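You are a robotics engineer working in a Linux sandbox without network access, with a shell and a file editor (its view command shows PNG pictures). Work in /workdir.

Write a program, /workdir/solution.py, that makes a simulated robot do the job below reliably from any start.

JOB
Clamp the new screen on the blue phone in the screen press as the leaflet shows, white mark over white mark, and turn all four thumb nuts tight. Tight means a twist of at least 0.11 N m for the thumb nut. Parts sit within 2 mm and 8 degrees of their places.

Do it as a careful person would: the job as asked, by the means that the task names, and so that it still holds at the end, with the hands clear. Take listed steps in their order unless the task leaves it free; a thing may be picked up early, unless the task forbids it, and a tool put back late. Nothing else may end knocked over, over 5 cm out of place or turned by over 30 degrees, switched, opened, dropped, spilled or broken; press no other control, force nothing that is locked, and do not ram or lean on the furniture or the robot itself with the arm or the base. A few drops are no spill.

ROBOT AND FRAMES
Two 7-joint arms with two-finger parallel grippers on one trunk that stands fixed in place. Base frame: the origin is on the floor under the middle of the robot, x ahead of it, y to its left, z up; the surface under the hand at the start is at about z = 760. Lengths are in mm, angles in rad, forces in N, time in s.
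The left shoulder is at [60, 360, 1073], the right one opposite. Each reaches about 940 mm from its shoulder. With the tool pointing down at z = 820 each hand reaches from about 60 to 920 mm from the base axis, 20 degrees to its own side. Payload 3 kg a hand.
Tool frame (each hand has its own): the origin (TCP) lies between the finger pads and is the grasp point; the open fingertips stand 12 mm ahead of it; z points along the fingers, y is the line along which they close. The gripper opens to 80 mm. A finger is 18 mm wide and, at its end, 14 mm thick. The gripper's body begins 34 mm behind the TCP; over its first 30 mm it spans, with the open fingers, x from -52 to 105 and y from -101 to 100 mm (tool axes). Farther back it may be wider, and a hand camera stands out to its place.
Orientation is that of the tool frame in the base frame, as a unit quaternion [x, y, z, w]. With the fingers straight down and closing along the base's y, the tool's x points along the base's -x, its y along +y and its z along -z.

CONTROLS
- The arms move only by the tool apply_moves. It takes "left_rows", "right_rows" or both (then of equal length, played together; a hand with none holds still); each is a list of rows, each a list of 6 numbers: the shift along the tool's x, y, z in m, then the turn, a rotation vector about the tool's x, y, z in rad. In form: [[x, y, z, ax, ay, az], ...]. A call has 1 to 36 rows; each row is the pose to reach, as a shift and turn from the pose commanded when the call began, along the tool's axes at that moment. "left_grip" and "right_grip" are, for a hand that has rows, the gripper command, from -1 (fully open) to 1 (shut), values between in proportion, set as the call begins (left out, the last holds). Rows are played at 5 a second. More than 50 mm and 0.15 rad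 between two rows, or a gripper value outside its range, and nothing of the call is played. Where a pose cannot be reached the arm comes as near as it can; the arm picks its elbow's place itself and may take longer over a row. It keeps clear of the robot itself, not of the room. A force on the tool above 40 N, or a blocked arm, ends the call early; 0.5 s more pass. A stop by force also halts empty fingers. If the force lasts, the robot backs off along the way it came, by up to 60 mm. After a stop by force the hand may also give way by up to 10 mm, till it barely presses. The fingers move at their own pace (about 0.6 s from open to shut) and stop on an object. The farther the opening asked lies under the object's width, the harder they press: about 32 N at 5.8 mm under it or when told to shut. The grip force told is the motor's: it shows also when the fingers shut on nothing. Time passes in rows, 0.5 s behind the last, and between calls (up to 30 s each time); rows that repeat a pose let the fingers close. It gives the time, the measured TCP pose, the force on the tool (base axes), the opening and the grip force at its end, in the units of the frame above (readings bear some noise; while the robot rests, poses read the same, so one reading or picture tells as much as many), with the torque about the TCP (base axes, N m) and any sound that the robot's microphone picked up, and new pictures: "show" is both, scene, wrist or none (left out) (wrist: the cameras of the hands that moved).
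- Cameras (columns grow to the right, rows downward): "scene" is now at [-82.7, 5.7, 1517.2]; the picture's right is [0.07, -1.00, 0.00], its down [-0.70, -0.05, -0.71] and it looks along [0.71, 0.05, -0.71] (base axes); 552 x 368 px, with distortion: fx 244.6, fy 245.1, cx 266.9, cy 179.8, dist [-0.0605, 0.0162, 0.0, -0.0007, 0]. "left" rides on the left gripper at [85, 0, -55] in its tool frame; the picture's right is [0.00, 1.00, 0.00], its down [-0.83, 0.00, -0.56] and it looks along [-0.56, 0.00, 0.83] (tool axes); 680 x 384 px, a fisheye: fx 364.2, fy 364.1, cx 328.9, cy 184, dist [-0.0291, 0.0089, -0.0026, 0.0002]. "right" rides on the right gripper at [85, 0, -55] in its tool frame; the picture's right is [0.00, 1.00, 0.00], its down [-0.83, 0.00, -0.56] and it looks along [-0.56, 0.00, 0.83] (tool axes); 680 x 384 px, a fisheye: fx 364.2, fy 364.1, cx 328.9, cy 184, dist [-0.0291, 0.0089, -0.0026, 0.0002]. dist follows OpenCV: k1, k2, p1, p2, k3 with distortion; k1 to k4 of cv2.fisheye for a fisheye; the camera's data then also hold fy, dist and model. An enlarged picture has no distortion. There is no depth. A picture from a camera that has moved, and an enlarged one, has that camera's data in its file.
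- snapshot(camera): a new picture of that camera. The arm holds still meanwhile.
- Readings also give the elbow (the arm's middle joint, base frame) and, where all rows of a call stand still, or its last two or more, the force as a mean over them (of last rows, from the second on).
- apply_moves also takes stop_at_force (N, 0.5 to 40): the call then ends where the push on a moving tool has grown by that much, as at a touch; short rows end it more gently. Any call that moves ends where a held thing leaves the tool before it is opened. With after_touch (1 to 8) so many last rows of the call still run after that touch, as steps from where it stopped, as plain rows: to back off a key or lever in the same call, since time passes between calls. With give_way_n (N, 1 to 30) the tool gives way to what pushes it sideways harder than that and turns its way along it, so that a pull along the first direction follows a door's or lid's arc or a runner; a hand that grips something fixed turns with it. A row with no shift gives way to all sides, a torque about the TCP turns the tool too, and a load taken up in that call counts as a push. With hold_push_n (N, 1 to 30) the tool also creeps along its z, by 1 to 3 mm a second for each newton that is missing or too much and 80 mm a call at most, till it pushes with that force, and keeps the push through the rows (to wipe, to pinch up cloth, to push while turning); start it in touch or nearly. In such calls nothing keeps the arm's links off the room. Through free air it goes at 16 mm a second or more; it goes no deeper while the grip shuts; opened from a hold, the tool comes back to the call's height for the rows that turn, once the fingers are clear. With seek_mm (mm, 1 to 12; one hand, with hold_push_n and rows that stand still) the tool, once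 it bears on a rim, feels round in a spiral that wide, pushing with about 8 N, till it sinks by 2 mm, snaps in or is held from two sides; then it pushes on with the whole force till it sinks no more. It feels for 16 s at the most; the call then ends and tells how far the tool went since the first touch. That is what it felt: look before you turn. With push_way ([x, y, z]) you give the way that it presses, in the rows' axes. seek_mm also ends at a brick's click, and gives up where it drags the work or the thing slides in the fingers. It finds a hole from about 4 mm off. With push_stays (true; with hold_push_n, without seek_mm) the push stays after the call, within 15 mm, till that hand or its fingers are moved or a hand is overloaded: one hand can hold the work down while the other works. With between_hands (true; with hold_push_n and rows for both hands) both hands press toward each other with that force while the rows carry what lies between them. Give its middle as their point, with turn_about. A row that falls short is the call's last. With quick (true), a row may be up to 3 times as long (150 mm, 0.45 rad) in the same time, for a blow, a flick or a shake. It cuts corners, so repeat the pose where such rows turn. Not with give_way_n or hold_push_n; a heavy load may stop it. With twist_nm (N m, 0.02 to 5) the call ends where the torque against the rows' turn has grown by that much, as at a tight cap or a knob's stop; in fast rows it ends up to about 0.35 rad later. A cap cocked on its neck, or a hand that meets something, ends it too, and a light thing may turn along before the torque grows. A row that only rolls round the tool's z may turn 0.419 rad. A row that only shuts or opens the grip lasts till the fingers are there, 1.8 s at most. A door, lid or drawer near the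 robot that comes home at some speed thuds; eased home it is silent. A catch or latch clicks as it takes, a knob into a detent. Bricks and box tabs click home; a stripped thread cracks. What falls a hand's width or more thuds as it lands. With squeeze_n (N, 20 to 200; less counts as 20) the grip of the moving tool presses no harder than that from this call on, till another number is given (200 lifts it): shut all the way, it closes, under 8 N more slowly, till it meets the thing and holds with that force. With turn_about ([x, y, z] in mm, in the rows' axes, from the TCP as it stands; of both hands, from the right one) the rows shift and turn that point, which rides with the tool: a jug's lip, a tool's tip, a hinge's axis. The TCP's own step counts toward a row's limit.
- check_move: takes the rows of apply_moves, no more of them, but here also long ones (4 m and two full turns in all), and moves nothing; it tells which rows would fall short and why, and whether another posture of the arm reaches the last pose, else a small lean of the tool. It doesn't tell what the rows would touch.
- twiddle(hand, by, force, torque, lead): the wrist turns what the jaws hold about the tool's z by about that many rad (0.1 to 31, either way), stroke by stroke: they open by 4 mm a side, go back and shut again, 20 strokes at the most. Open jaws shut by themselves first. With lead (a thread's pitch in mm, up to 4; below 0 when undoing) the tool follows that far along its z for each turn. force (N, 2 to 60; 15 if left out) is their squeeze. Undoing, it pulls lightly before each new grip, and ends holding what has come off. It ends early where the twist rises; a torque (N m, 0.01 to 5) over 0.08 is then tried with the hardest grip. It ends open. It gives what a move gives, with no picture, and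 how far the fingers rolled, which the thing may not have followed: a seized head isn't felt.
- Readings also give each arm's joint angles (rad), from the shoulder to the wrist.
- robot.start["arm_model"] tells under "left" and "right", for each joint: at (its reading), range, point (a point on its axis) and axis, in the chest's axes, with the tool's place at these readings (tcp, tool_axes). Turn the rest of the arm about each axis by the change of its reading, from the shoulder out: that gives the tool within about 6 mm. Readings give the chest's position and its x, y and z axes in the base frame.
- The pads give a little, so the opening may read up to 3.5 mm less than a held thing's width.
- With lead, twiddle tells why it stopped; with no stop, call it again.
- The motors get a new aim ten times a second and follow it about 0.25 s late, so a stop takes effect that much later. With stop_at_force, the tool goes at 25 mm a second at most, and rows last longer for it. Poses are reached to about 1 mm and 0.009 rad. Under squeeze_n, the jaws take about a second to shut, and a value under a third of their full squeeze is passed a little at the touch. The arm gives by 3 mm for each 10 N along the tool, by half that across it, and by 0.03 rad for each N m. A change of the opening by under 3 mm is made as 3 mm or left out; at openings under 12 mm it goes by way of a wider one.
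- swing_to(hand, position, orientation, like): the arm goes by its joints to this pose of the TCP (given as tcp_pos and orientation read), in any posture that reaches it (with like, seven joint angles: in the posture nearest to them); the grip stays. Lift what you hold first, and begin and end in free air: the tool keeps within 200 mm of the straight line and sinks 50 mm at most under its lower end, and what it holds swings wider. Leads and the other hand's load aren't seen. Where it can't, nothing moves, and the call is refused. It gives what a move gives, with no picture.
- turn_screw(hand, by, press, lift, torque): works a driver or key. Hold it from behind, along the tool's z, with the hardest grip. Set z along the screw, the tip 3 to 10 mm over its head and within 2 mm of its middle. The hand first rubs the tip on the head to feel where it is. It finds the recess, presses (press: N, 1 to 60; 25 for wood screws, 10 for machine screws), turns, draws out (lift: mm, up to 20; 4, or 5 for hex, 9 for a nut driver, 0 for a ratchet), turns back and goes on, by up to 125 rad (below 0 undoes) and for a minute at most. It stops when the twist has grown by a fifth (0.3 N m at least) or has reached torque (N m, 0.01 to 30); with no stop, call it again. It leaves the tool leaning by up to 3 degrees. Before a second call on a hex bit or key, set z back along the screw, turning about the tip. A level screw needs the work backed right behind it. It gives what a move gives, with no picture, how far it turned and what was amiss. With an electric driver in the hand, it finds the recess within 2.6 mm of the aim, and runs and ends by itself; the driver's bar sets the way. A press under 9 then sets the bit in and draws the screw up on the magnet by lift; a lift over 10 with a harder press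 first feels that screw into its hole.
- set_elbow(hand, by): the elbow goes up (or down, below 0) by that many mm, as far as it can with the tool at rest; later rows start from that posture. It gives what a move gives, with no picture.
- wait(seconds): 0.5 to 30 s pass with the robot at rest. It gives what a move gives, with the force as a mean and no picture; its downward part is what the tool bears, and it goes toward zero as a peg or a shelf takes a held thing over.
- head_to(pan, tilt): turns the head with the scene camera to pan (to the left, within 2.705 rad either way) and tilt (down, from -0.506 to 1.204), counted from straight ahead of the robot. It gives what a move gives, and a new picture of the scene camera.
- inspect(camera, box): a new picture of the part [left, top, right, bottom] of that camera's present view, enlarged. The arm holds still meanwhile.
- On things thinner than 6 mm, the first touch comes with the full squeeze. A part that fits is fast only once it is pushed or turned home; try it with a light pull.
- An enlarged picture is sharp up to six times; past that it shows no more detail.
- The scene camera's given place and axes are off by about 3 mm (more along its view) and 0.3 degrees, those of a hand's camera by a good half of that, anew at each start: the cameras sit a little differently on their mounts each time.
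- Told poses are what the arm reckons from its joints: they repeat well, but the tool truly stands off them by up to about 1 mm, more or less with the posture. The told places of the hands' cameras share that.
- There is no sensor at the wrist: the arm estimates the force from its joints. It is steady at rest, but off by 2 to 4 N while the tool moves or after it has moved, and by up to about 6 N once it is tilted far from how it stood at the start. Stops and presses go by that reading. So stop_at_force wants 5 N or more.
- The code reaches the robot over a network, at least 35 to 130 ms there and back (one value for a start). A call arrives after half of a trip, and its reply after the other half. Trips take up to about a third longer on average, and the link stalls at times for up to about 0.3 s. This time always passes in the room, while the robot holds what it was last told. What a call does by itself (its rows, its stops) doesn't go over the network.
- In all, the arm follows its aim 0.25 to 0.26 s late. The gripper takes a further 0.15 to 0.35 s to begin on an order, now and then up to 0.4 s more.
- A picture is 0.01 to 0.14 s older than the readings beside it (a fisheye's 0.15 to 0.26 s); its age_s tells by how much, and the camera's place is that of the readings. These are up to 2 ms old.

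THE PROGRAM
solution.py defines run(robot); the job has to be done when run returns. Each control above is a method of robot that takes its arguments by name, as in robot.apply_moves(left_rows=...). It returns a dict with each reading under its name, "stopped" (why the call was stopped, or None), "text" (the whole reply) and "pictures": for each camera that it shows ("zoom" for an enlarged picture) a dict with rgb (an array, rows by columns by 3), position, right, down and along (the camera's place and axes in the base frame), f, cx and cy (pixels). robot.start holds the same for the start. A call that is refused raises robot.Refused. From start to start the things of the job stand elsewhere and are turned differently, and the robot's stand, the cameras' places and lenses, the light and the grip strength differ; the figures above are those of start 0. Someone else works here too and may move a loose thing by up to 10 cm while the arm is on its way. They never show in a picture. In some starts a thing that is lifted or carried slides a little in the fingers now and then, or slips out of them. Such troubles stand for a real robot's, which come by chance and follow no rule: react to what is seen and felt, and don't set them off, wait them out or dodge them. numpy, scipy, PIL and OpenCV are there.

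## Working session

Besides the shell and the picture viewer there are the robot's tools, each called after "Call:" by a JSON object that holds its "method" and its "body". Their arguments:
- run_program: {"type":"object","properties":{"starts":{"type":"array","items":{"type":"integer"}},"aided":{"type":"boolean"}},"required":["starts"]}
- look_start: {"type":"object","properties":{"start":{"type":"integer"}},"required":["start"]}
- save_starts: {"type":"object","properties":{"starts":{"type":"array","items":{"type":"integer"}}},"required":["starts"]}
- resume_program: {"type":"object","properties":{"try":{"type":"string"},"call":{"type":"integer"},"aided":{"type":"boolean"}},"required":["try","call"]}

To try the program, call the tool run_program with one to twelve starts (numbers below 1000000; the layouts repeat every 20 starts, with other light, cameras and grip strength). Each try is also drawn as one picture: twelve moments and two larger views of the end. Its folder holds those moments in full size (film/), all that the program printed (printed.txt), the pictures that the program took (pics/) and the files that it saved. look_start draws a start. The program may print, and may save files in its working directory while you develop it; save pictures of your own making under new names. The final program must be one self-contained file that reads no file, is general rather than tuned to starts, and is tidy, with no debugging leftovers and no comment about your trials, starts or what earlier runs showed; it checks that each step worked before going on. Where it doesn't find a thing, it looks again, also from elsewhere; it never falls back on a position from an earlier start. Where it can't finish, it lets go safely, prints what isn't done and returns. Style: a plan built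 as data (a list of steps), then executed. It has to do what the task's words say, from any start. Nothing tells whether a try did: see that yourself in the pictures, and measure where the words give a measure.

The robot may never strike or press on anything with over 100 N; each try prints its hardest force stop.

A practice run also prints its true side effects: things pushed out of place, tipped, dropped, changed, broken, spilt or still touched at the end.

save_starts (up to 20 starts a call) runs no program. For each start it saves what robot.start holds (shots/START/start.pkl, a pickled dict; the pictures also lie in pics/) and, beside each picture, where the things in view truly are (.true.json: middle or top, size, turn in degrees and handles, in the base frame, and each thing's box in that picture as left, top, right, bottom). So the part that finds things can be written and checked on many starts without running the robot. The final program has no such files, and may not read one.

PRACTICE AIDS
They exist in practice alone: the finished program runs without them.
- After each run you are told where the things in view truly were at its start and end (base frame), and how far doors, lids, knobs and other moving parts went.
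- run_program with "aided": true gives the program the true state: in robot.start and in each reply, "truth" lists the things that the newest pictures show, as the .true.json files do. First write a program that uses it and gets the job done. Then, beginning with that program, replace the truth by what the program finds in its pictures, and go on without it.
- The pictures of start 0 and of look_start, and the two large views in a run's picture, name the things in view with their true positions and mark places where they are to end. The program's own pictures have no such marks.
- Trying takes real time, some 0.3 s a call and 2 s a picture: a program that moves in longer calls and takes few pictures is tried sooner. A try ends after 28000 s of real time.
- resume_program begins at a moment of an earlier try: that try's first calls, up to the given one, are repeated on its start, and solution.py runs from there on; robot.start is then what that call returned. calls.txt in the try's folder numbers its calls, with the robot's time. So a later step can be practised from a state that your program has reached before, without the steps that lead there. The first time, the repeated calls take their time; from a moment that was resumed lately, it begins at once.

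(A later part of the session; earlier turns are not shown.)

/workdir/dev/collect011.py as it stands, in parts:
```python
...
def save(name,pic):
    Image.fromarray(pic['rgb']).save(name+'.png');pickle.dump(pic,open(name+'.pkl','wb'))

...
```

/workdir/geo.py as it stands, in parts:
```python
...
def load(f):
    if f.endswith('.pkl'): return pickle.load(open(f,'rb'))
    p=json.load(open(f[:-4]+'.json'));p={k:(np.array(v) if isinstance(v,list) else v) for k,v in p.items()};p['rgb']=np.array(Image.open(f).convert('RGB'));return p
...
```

Call:
{"method": "run_program", "body": {"starts": [20,21,22,23,24,25,26,27,28,29], "aided": true}}

```text
start 20: the program ran to its end; ended at 8 s after 9 calls; force stops 0; side effects: none; picture: runs/014_start20/film.png
truly, at the start (base frame, mm): bed pad middle [741.0, 235.0, 775.0], turned -90.0 degrees; screenless phone middle [655.0, 235.0, 771.0], turned -90.0 degrees; new screen middle [569.0, 235.0, 775.0], turned -90.0 degrees; cushion pad middle [741.0, -155.0, 775.0], turned -90.0 degrees; press plate middle [655.0, -155.0, 770.0], turned -90.0 degrees; clamp bar middle [687.0, 375.0, 770.0], turned -84.0 degrees; clamp bar middle [714.0, -294.0, 771.0], turned -39.0 degrees; thick washer middle [529.0, -115.0, 769.0], turned -17.0 degrees; thick washer middle [606.0, -9.0, 769.0], turned 14.0 degrees; thick washer middle [581.0, -103.0, 769.0], turned 162.0 degrees; thick washer middle [524.0, 123.0, 769.0], turned -81.0 degrees; thumb nut middle [510.0, 232.0, 768.0], turned 8.0 degrees; thumb nut middle [510.0, 306.0, 768.0], turned -180.0 degrees; thumb nut middle [589.0, -165.0, 773.0], turned 59.0 degrees; thumb nut middle [533.0, -62.0, 773.0], turned 36.0 degrees; job board middle [655.0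, 40.0, 766.0], turned -90.0 degrees
truly, at the end (base frame, mm): bed pad middle [741.0, 235.0, 775.0], turned -90.0 degrees; screenless phone middle [655.0, 235.0, 771.0], turned -90.0 degrees; new screen middle [569.0, 235.0, 775.0], turned -90.0 degrees; cushion pad middle [741.0, -155.0, 775.0], turned -90.0 degrees; press plate middle [655.0, -155.0, 770.0], turned -90.0 degrees; clamp bar middle [687.0, 375.0, 770.0], turned -84.0 degrees; clamp bar middle [714.0, -294.0, 771.0], turned -39.0 degrees; thick washer middle [529.0, -115.0, 769.0], turned -17.0 degrees; thick washer middle [606.0, -9.0, 769.0], turned 14.0 degrees; thick washer middle [581.0, -103.0, 769.0], turned 162.0 degrees; thick washer middle [524.0, 123.0, 769.0], turned -81.0 degrees; thumb nut middle [510.0, 232.0, 768.0], turned 8.0 degrees; thumb nut middle [510.0, 306.0, 768.0], turned -180.0 degrees; thumb nut middle [589.0, -165.0, 773.0], turned 59.0 degrees; thumb nut middle [533.0, -62.0, 773.0], turned 36.0 degrees

start 21: the program ran to its end; ended at 8 s after 9 calls; force stops 0; side effects: none; picture: runs/014_start21/film.png
truly, at the start (base frame, mm): bed pad middle [641.0, 285.0, 775.0], turned -90.0 degrees; screenless phone middle [555.0, 285.0, 771.0], turned -90.0 degrees; new screen middle [469.0, 285.0, 775.0], turned -90.0 degrees; cushion pad middle [641.0, -105.0, 775.0], turned -90.0 degrees; press plate middle [485.0, -89.0, 770.0], turned 23.0 degrees; clamp bar middle [466.0, 409.0, 771.0], turned -129.0 degrees; clamp bar middle [486.0, -251.0, 769.0], turned 116.0 degrees; thick washer middle [429.0, 180.0, 769.0], turned -164.0 degrees; thick washer middle [437.0, 139.0, 769.0], turned 10.0 degrees; thick washer middle [536.0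, 133.0, 769.0], turned 163.0 degrees; thick washer middle [532.0, 93.0, 769.0], turned -59.0 degrees; thumb nut middle [500.0, 4.0, 773.0], turned 137.0 degrees; thumb nut middle [485.0, 171.0, 773.0], turned 35.0 degrees; thumb nut middle [471.0, 54.0, 773.0], turned 144.0 degrees; thumb nut middle [409.0, 2.0, 768.0], turned -107.0 degrees; job board middle [555.0, 90.0, 766.0], turned -90.0 degrees
truly, at the end (base frame, mm): bed pad middle [641.0, 285.0, 775.0], turned -90.0 degrees; screenless phone middle [555.0, 285.0, 771.0], turned -90.0 degrees; new screen middle [469.0, 285.0, 775.0], turned -90.0 degrees; cushion pad middle [641.0, -105.0, 775.0], turned -90.0 degrees; press plate middle [485.0, -89.0, 770.0], turned 23.0 degrees; clamp bar middle [466.0, 409.0, 771.0], turned -129.0 degrees; clamp bar middle [486.0, -251.0, 769.0], turned 116.0 degrees; thick washer middle [429.0, 180.0, 769.0], turned -164.0 degrees; thick washer middle [437.0, 139.0, 769.0], turned 10.0 degrees; thick washer middle [536.0, 133.0, 769.0], turned 163.0 degrees; thick washer middle [532.0, 93.0, 769.0], turned -59.0 degrees; thumb nut middle [500.0, 4.0, 773.0], turned 137.0 degrees; thumb nut middle [485.0, 171.0, 773.0], turned 35.0 degrees; thumb nut middle [471.0, 54.0, 773.0], turned 144.0 degrees; thumb nut middle [409.0, 2.0, 768.0], turned -107.0 degrees; picture frame strut middle [625.0, -576.0, 798.0], turned to 0.0 degrees (shut -88.0, open 0.0)
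truly, parts that move: picture frame strut turns from -88 (shut) to 0 (open) degrees: 0 at the start, 0 to 0 on the way, 0 at the end

start 22: the program ran to its end; ended at 8 s after 9 calls; force stops 0; side effects: none; picture: runs/014_start22/film.png
truly, at the start (base frame, mm): bed pad middle [591.0, 185.0, 775.0], turned -90.0 degrees; screenless phone middle [505.0, 185.0, 771.0], turned -90.0 degrees; new screen middle [419.0, 185.0, 775.0], turned -90.0 degrees; cushion pad middle [591.0, -205.0, 775.0], turned -90.0 degrees; press plate middle [505.0, -205.0, 770.0], turned -90.0 degrees; clamp bar middle [525.0, 292.0, 771.0], turned -90.0 degrees; clamp bar middle [584.0, -331.0, 771.0], turned 57.0 degrees; thick washer middle [363.0, -53.0, 766.0], turned 112.0 degrees; thick washer middle [366.0, 15.0, 767.0], turned -110.0 degrees; thick washer middle [440.0, 302.0, 769.0], turned 166.0 degrees; thick washer middle [441.0, -128.0, 769.0], turned 171.0 degrees; thumb nut middle [410.0, -86.0, 773.0], turned 1.0 degrees; thumb nut middle [462.0, -41.0, 773.0], turned 113.0 degrees; thumb nut middle [378.0, -173.0, 773.0], turned 147.0 degrees; thumb nut middle [500.0, -305.0, 773.0], turned 2.0 degrees; suction cup middle [750.0, 290.0, 781.0], turned 90.0 degrees
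truly, at the end (base frame, mm): bed pad middle [591.0, 185.0, 775.0], turned -90.0 degrees; screenless phone middle [505.0, 185.0, 771.0], turned -90.0 degrees; new screen middle [419.0, 185.0, 775.0], turned -90.0 degrees; cushion pad middle [591.0, -205.0, 775.0], turned -90.0 degrees; press plate middle [505.0, -205.0, 770.0], turned -90.0 degrees; clamp bar middle [525.0, 292.0, 771.0], turned -90.0 degrees; clamp bar middle [584.0, -331.0, 771.0], turned 57.0 degrees; thick washer middle [363.0, -53.0, 766.0], turned 112.0 degrees; thick washer middle [366.0, 15.0, 767.0], turned -110.0 degrees; thick washer middle [440.0, 302.0, 769.0], turned 166.0 degrees; thick washer middle [441.0, -128.0, 769.0], turned 171.0 degrees; thumb nut middle [410.0, -86.0, 773.0], turned 1.0 degrees; thumb nut middle [462.0, -41.0, 773.0], turned 113.0 degrees; thumb nut middle [378.0, -173.0, 773.0], turned 147.0 degrees; thumb nut middle [500.0, -305.0, 773.0], turned 2.0 degrees; picture frame strut middle [575.0, -676.0, 798.0], turned to 0.0 degrees (shut -88.0, open 0.0)
truly, parts that move: picture frame strut turns from -88 (shut) to 0 (open) degrees: 0 at the start, 0 to 0 on the way, 0 at the end

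start 23: the program ran to its end; ended at 9 s after 9 calls; force stops 0; side effects: none; picture: runs/014_start23/film.png
truly, at the start (base frame, mm): bed pad middle [741.0, 235.0, 775.0], turned -90.0 degrees; screenless phone middle [655.0, 235.0, 771.0], turned -90.0 degrees; new screen middle [569.0, 235.0, 775.0], turned -90.0 degrees; cushion pad middle [741.0, -155.0, 775.0], turned -90.0 degrees; press plate middle [655.0, -155.0, 770.0], turned -90.0 degrees; clamp bar middle [572.0, 350.0, 771.0], turned 66.0 degrees; clamp bar middle [586.0, -267.0, 771.0], turned -78.0 degrees; thick washer middle [731.0, 380.0, 763.0], turned 29.0 degrees; thick washer middle [507.0, 173.0, 763.0], turned -8.0 degrees; thick washer middle [625.0, -58.0, 769.0], turned 20.0 degrees; thick washer middle [506.0, 83.0, 763.0], turned 45.0 degrees; thumb nut middle [553.0, -98.0, 773.0], turned -149.0 degrees; thumb nut middle [563.0, -48.0, 773.0], turned 147.0 degrees; thumb nut middle [585.0, 80.0, 773.0], turned 103.0 degrees; thumb nut middle [525.0, -186.0, 773.0], turned 103.0 degrees; screen press middle [717.0, 40.0, 801.0], turned -90.0 degrees
truly, at the end (base frame, mm): bed pad middle [741.0, 235.0, 775.0], turned -90.0 degrees; screenless phone middle [655.0, 235.0, 771.0], turned -90.0 degrees; new screen middle [569.0, 235.0, 775.0], turned -90.0 degrees; cushion pad middle [741.0, -155.0, 775.0], turned -90.0 degrees; press plate middle [655.0, -155.0, 770.0], turned -90.0 degrees; clamp bar middle [572.0, 350.0, 771.0], turned 66.0 degrees; clamp bar middle [586.0, -267.0, 771.0], turned -78.0 degrees; thick washer middle [731.0, 380.0, 763.0], turned 29.0 degrees; thick washer middle [507.0, 173.0, 763.0], turned -8.0 degrees; thick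 washer middle [625.0, -58.0, 769.0], turned 20.0 degrees; thick washer middle [506.0, 83.0, 763.0], turned 45.0 degrees; thumb nut middle [553.0, -98.0, 773.0], turned -149.0 degrees; thumb nut middle [563.0, -48.0, 773.0], turned 147.0 degrees; thumb nut middle [585.0, 80.0, 773.0], turned 103.0 degrees; thumb nut middle [525.0, -186.0, 773.0], turned 103.0 degrees

start 24: the program ran to its end; ended at 8 s after 9 calls; force stops 0; side effects: none; picture: runs/014_start24/film.png
truly, at the start (base frame, mm): bed pad middle [691.0, 285.0, 775.0], turned -90.0 degrees; screenless phone middle [605.0, 285.0, 771.0], turned -90.0 degrees; new screen middle [519.0, 285.0, 775.0], turned -90.0 degrees; cushion pad middle [691.0, -105.0, 775.0], turned -90.0 degrees; press plate middle [605.0, -105.0, 770.0], turned -90.0 degrees; clamp bar middle [602.0, 424.0, 771.0], turned 50.0 degrees; clamp bar middle [685.0, -226.0, 771.0], turned 78.0 degrees; thick washer middle [476.0, 163.0, 769.0], turned -170.0 degrees; thick washer middle [564.0, 142.0, 769.0], turned -58.0 degrees; thick washer middle [570.0, 99.0, 769.0], turned 81.0 degrees; thick washer middle [483.0, -28.0, 769.0], turned 6.0 degrees; thumb nut middle [462.0, 19.0, 769.0], turned 25.0 degrees; thumb nut middle [506.0, -106.0, 773.0], turned 37.0 degrees; thumb nut middle [514.0, 139.0, 773.0], turned -169.0 degrees; thumb nut middle [519.0, 59.0, 773.0], turned 40.0 degrees; screen press middle [667.0, 90.0, 801.0], turned -90.0 degrees
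truly, at the end (base frame, mm): bed pad middle [691.0, 285.0, 775.0], turned -90.0 degrees; screenless phone middle [605.0, 285.0, 771.0], turned -90.0 degrees; new screen middle [519.0, 285.0, 775.0], turned -90.0 degrees; cushion pad middle [691.0, -105.0, 775.0], turned -90.0 degrees; press plate middle [605.0, -105.0, 770.0], turned -90.0 degrees; clamp bar middle [602.0, 424.0, 771.0], turned 50.0 degrees; clamp bar middle [685.0, -226.0, 771.0], turned 78.0 degrees; thick washer middle [476.0, 163.0, 769.0], turned -170.0 degrees; thick washer middle [564.0, 142.0, 769.0], turned -58.0 degrees; thick washer middle [570.0, 99.0, 769.0], turned 81.0 degrees; thick washer middle [483.0, -28.0, 769.0], turned 6.0 degrees; thumb nut middle [462.0, 19.0, 769.0], turned 25.0 degrees; thumb nut middle [506.0, -106.0, 773.0], turned 37.0 degrees; thumb nut middle [514.0, 139.0, 773.0], turned -169.0 degrees; thumb nut middle [519.0, 59.0, 773.0], turned 40.0 degrees; picture frame strut middle [675.0, -576.0, 798.0], turned to 0.0 degrees (shut -88.0, open 0.0)
truly, parts that move: picture frame strut turns from -88 (shut) to 0 (open) degrees: 0 at the start, 0 to 0 on the way, 0 at the end

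start 25: the program ran to its end; ended at 9 s after 9 calls; force stops 0; side effects: none; picture: runs/014_start25/film.png
truly, at the start (base frame, mm): bed pad middle [641.0, 285.0, 775.0], turned -90.0 degrees; screenless phone middle [555.0, 285.0, 771.0], turned -90.0 degrees; new screen middle [469.0, 285.0, 775.0], turned -90.0 degrees; cushion pad middle [641.0, -105.0, 775.0], turned -90.0 degrees; press plate middle [555.0, -105.0, 770.0], turned -90.0 degrees; clamp bar middle [527.0, 413.0, 771.0], turned -45.0 degrees; clamp bar middle [560.0, -232.0, 771.0], turned 51.0 degrees; thick washer middle [417.0, 373.0, 767.0], turned 22.0 degrees; thick washer middle [428.0, 81.0, 769.0], turned 149.0 degrees; thick washer middle [407.0, 176.0, 763.0], turned -162.0 degrees; thick washer middle [481.0, -76.0, 769.0], turned -28.0 degrees; thumb nut middle [666.0, 417.0, 773.0], turned -156.0 degrees; thumb nut middle [412.0, -111.0, 769.0], turned 93.0 degrees; thumb nut middle [412.0, 263.0, 768.0], turned 154.0 degrees; thumb nut middle [452.0, -188.0, 773.0], turned -69.0 degrees; leaflet middle [795.0, 130.0, 893.0], turned -90.0 degrees
truly, at the end (base frame, mm): bed pad middle [641.0, 285.0, 775.0], turned -90.0 degrees; screenless phone middle [555.0, 285.0, 771.0], turned -90.0 degrees; new screen middle [469.0, 285.0, 775.0], turned -90.0 degrees; cushion pad middle [641.0, -105.0, 775.0], turned -90.0 degrees; press plate middle [555.0, -105.0, 770.0], turned -90.0 degrees; clamp bar middle [527.0, 413.0, 771.0], turned -45.0 degrees; clamp bar middle [560.0, -232.0, 771.0], turned 51.0 degrees; thick washer middle [417.0, 373.0, 767.0], turned 22.0 degrees; thick washer middle [428.0, 81.0, 769.0], turned 149.0 degrees; thick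 washer middle [407.0, 176.0, 763.0], turned -162.0 degrees; thick washer middle [481.0, -76.0, 769.0], turned -28.0 degrees; thumb nut middle [666.0, 417.0, 773.0], turned -156.0 degrees; thumb nut middle [412.0, -111.0, 769.0], turned 93.0 degrees; thumb nut middle [412.0, 263.0, 768.0], turned 154.0 degrees; thumb nut middle [452.0, -188.0, 773.0], turned -69.0 degrees; picture frame strut middle [625.0, -576.0, 798.0], turned to 0.0 degrees (shut -88.0, open 0.0)
truly, parts that move: picture frame strut turns from -88 (shut) to 0 (open) degrees: 0 at the start, 0 to 0 on the way, 0 at the end

start 26: the program ran to its end; ended at 8 s after 9 calls; force stops 0; side effects: none; picture: runs/014_start26/film.png
truly, at the start (base frame, mm): bed pad middle [641.0, 185.0, 775.0], turned -90.0 degrees; screenless phone middle [555.0, 185.0, 771.0], turned -90.0 degrees; new screen middle [469.0, 185.0, 775.0], turned -90.0 degrees; cushion pad middle [641.0, -205.0, 775.0], turned -90.0 degrees; press plate middle [555.0, -205.0, 770.0], turned -90.0 degrees; clamp bar middle [616.0, 317.0, 771.0], turned 100.0 degrees; clamp bar middle [458.0, -263.0, 771.0], turned -91.0 degrees; thick washer middle [538.0, -32.0, 769.0], turned 5.0 degrees; thick washer middle [426.0, -185.0, 769.0], turned -169.0 degrees; thick washer middle [406.0, 64.0, 763.0], turned 52.0 degrees; thick washer middle [567.0, -320.0, 769.0], turned 163.0 degrees; thumb nut middle [409.0, 149.0, 768.0], turned 6.0 degrees; thumb nut middle [413.0, -141.0, 770.0], turned 94.0 degrees; thumb nut middle [430.0, -223.0, 773.0], turned 172.0 degrees; thumb nut middle [478.0, -44.0, 773.0], turned 87.0 degrees; screen press middle [617.0, -10.0, 801.0], turned -90.0 degrees
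truly, at the end (base frame, mm): bed pad middle [641.0, 185.0, 775.0], turned -90.0 degrees; screenless phone middle [555.0, 185.0, 771.0], turned -90.0 degrees; new screen middle [469.0, 185.0, 775.0], turned -90.0 degrees; cushion pad middle [641.0, -205.0, 775.0], turned -90.0 degrees; press plate middle [555.0, -205.0, 770.0], turned -90.0 degrees; clamp bar middle [616.0, 317.0, 771.0], turned 100.0 degrees; clamp bar middle [458.0, -263.0, 771.0], turned -91.0 degrees; thick washer middle [538.0, -32.0, 769.0], turned 5.0 degrees; thick washer middle [426.0, -185.0, 769.0], turned -169.0 degrees; thick washer middle [406.0, 64.0, 763.0], turned 52.0 degrees; thick washer middle [567.0, -320.0, 769.0], turned 163.0 degrees; thumb nut middle [409.0, 149.0, 768.0], turned 6.0 degrees; thumb nut middle [413.0, -141.0, 770.0], turned 94.0 degrees; thumb nut middle [430.0, -223.0, 773.0], turned 172.0 degrees; thumb nut middle [478.0, -44.0, 773.0], turned 87.0 degrees; picture frame strut middle [625.0, -676.0, 798.0], turned to 0.0 degrees (shut -88.0, open 0.0)
truly, parts that move: picture frame strut turns from -88 (shut) to 0 (open) degrees: 0 at the start, 0 to 0 on the way, 0 at the end

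start 27: the program ran to its end; ended at 8 s after 9 calls; force stops 1, the hardest at 40 N; side effects: none; picture: runs/014_start27/film.png
truly, at the start (base frame, mm): bed pad middle [591.0, 335.0, 775.0], turned -90.0 degrees; screenless phone middle [505.0, 335.0, 771.0], turned -90.0 degrees; new screen middle [419.0, 335.0, 775.0], turned -90.0 degrees; cushion pad middle [591.0, -55.0, 775.0], turned -90.0 degrees; press plate middle [405.0, 75.0, 770.0], turned 132.0 degrees; clamp bar middle [525.0, 442.0, 771.0], turned -90.0 degrees; clamp bar middle [604.0, -186.0, 771.0], turned 63.0 degrees; thick washer middle [446.0, -31.0, 769.0], turned -26.0 degrees; thick washer middle [413.0, 213.0, 769.0], turned -96.0 degrees; thick washer middle [396.0, -52.0, 769.0], turned 61.0 degrees; thick washer middle [359.0, 263.0, 763.0], turned 120.0 degrees; thumb nut middle [509.0, 482.0, 768.0], turned -107.0 degrees; thumb nut middle [432.0, 450.0, 773.0], turned 68.0 degrees; thumb nut middle [364.0, 215.0, 770.0], turned 131.0 degrees; thumb nut middle [416.0, -129.0, 773.0], turned -72.0 degrees; screen press middle [567.0, 140.0, 801.0], turned -90.0 degrees
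truly, at the end (base frame, mm): bed pad middle [591.0, 335.0, 775.0], turned -90.0 degrees; screenless phone middle [505.0, 335.0, 771.0], turned -90.0 degrees; new screen middle [419.0, 335.0, 775.0], turned -90.0 degrees; cushion pad middle [591.0, -55.0, 775.0], turned -90.0 degrees; press plate middle [405.0, 75.0, 770.0], turned 132.0 degrees; clamp bar middle [525.0, 442.0, 771.0], turned -90.0 degrees; clamp bar middle [604.0, -186.0, 771.0], turned 63.0 degrees; thick washer middle [446.0, -31.0, 769.0], turned -26.0 degrees; thick washer middle [413.0, 213.0, 769.0], turned -96.0 degrees; thick washer middle [396.0, -52.0, 769.0], turned 61.0 degrees; thick washer middle [359.0, 263.0, 763.0], turned 120.0 degrees; thumb nut middle [509.0, 482.0, 768.0], turned -107.0 degrees; thumb nut middle [432.0, 450.0, 773.0], turned 68.0 degrees; thumb nut middle [364.0, 215.0, 770.0], turned 131.0 degrees; thumb nut middle [416.0, -129.0, 773.0], turned -72.0 degrees; picture frame strut middle [575.0, -526.0, 798.0], turned to 0.0 degrees (shut -88.0, open 0.0)
truly, parts that move: picture frame strut turns from -88 (shut) to 0 (open) degrees: 0 at the start, 0 to 0 on the way, 0 at the end

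start 28: the program ran to its end; ended at 9 s after 9 calls; force stops 0; side effects: none; picture: runs/014_start28/film.png
truly, at the start (base frame, mm): bed pad middle [641.0, 285.0, 775.0], turned -90.0 degrees; screenless phone middle [555.0, 285.0, 771.0], turned -90.0 degrees; new screen middle [469.0, 285.0, 775.0], turned -90.0 degrees; cushion pad middle [641.0, -105.0, 775.0], turned -90.0 degrees; press plate middle [555.0, -105.0, 770.0], turned -90.0 degrees; clamp bar middle [570.0, 430.0, 769.0], turned -82.0 degrees; clamp bar middle [651.0, -244.0, 771.0], turned 164.0 degrees; thick washer middle [457.0, -13.0, 769.0], turned 131.0 degrees; thick washer middle [445.0, -88.0, 769.0], turned -22.0 degrees; thick washer middle [487.0, -114.0, 769.0], turned -41.0 degrees; thick washer middle [478.0, -233.0, 769.0], turned -132.0 degrees; thumb nut middle [675.0, 398.0, 773.0], turned -5.0 degrees; thumb nut middle [432.0, 141.0, 773.0], turned 35.0 degrees; thumb nut middle [510.0, 63.0, 773.0], turned -90.0 degrees; thumb nut middle [407.0, 56.0, 767.0], turned -141.0 degrees; leaflet middle [795.0, 130.0, 893.0], turned -90.0 degrees
truly, at the end (base frame, mm): bed pad middle [641.0, 285.0, 775.0], turned -90.0 degrees; screenless phone middle [555.0, 285.0, 771.0], turned -90.0 degrees; new screen middle [469.0, 285.0, 775.0], turned -90.0 degrees; cushion pad middle [641.0, -105.0, 775.0], turned -90.0 degrees; press plate middle [555.0, -105.0, 770.0], turned -90.0 degrees; clamp bar middle [570.0, 430.0, 769.0], turned -82.0 degrees; clamp bar middle [651.0, -244.0, 771.0], turned 164.0 degrees; thick washer middle [457.0, -13.0, 769.0], turned 131.0 degrees; thick washer middle [445.0, -88.0, 769.0], turned -22.0 degrees;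 thick washer middle [487.0, -114.0, 769.0], turned -41.0 degrees; thick washer middle [478.0, -233.0, 769.0], turned -132.0 degrees; thumb nut middle [675.0, 398.0, 773.0], turned -5.0 degrees; thumb nut middle [432.0, 141.0, 773.0], turned 35.0 degrees; thumb nut middle [510.0, 63.0, 773.0], turned -90.0 degrees; thumb nut middle [407.0, 56.0, 767.0], turned -141.0 degrees; picture frame strut middle [625.0, -576.0, 798.0], turned to 0.0 degrees (shut -88.0, open 0.0)
truly, parts that move: picture frame strut turns from -88 (shut) to 0 (open) degrees: 0 at the start, 0 to 0 on the way, 0 at the end

start 29: the program ran to its end; ended at 7 s after 9 calls; force stops 0; side effects: none; picture: runs/014_start29/film.png
truly, at the start (base frame, mm): bed pad middle [541.0, 235.0, 775.0], turned -90.0 degrees; screenless phone middle [455.0, 235.0, 771.0], turned -90.0 degrees; new screen middle [369.0, 235.0, 775.0], turned -90.0 degrees; cushion pad middle [541.0, -155.0, 775.0], turned -90.0 degrees; press plate middle [337.0, -148.0, 770.0], turned -106.0 degrees; clamp bar middle [545.0, 375.0, 770.0], turned -40.0 degrees; clamp bar middle [481.0, -295.0, 770.0], turned 164.0 degrees; thick washer middle [316.0, 303.0, 767.0], turned -101.0 degrees; thick washer middle [322.0, 103.0, 769.0], turned -90.0 degrees; thick washer middle [330.0, 57.0, 769.0], turned -114.0 degrees; thick washer middle [471.0, -123.0, 769.0], turned -46.0 degrees; thumb nut middle [426.0, -6.0, 773.0], turned -69.0 degrees; thumb nut middle [404.0, 80.0, 773.0], turned -100.0 degrees; thumb nut middle [455.0, -189.0, 773.0], turned 29.0 degrees; thumb nut middle [309.0, 211.0, 768.0], turned 88.0 degrees; leaflet middle [695.0, 80.0, 893.0], turned -90.0 degrees
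truly, at the end (base frame, mm): bed pad middle [541.0, 235.0, 775.0], turned -90.0 degrees; screenless phone middle [455.0, 235.0, 771.0], turned -90.0 degrees; new screen middle [369.0, 235.0, 775.0], turned -90.0 degrees; cushion pad middle [541.0, -155.0, 775.0], turned -90.0 degrees; press plate middle [337.0, -148.0, 770.0], turned -106.0 degrees; clamp bar middle [545.0, 375.0, 770.0], turned -40.0 degrees; clamp bar middle [481.0, -295.0, 770.0], turned 164.0 degrees; thick washer middle [316.0, 303.0, 767.0], turned -101.0 degrees; thick washer middle [322.0, 103.0, 769.0], turned -90.0 degrees; thick washer middle [330.0, 57.0, 769.0], turned -114.0 degrees; thick washer middle [471.0, -123.0, 769.0], turned -46.0 degrees; thumb nut middle [426.0, -6.0, 773.0], turned -69.0 degrees; thumb nut middle [404.0, 80.0, 773.0], turned -100.0 degrees; thumb nut middle [455.0, -189.0, 773.0], turned 29.0 degrees; thumb nut middle [309.0, 211.0, 768.0], turned 88.0 degrees; picture frame strut middle [525.0, -626.0, 798.0], turned to 0.0 degrees (shut -88.0, open 0.0)
truly, parts that move: picture frame strut turns from -88 (shut) to 0 (open) degrees: 0 at the start, 0 to 0 on the way, 0 at the end
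```

```bash
cd /workdir; cat runs/014_start27/calls.txt; cat > dev/t2.py <<'EOF'
import pickle,numpy as np
from PIL import Image
ims=[pickle.load(open(f'runs/014_start{s}/D.pk','rb'))['native']['rgb'] for s in(27,21,29,20)]
Image.fromarray(np.vstack([np.hstack(ims[:2]),np.hstack(ims[2:])])).resize((1656,1104),Image.LANCZOS).save('pics/a.png')
EOF
python dev/t2.py; ls runs/014_start27/film
```

```text
1 2.5 s apply_moves
2 6.3 s apply_moves
3 7.5 s head_to
4 7.6 s inspect
5 7.7 s inspect
6 7.8 s inspect
7 7.9 s inspect
8 8.0 s inspect
9 8.1 s inspect
00_0s.png
01_0s.png
02_6s.png
03_6s.png
04_6s.png
05_6s.png
06_8s.png
07_8s.png
08_8s.png
09_8s.png
10_8s.png
11_8s.png
```

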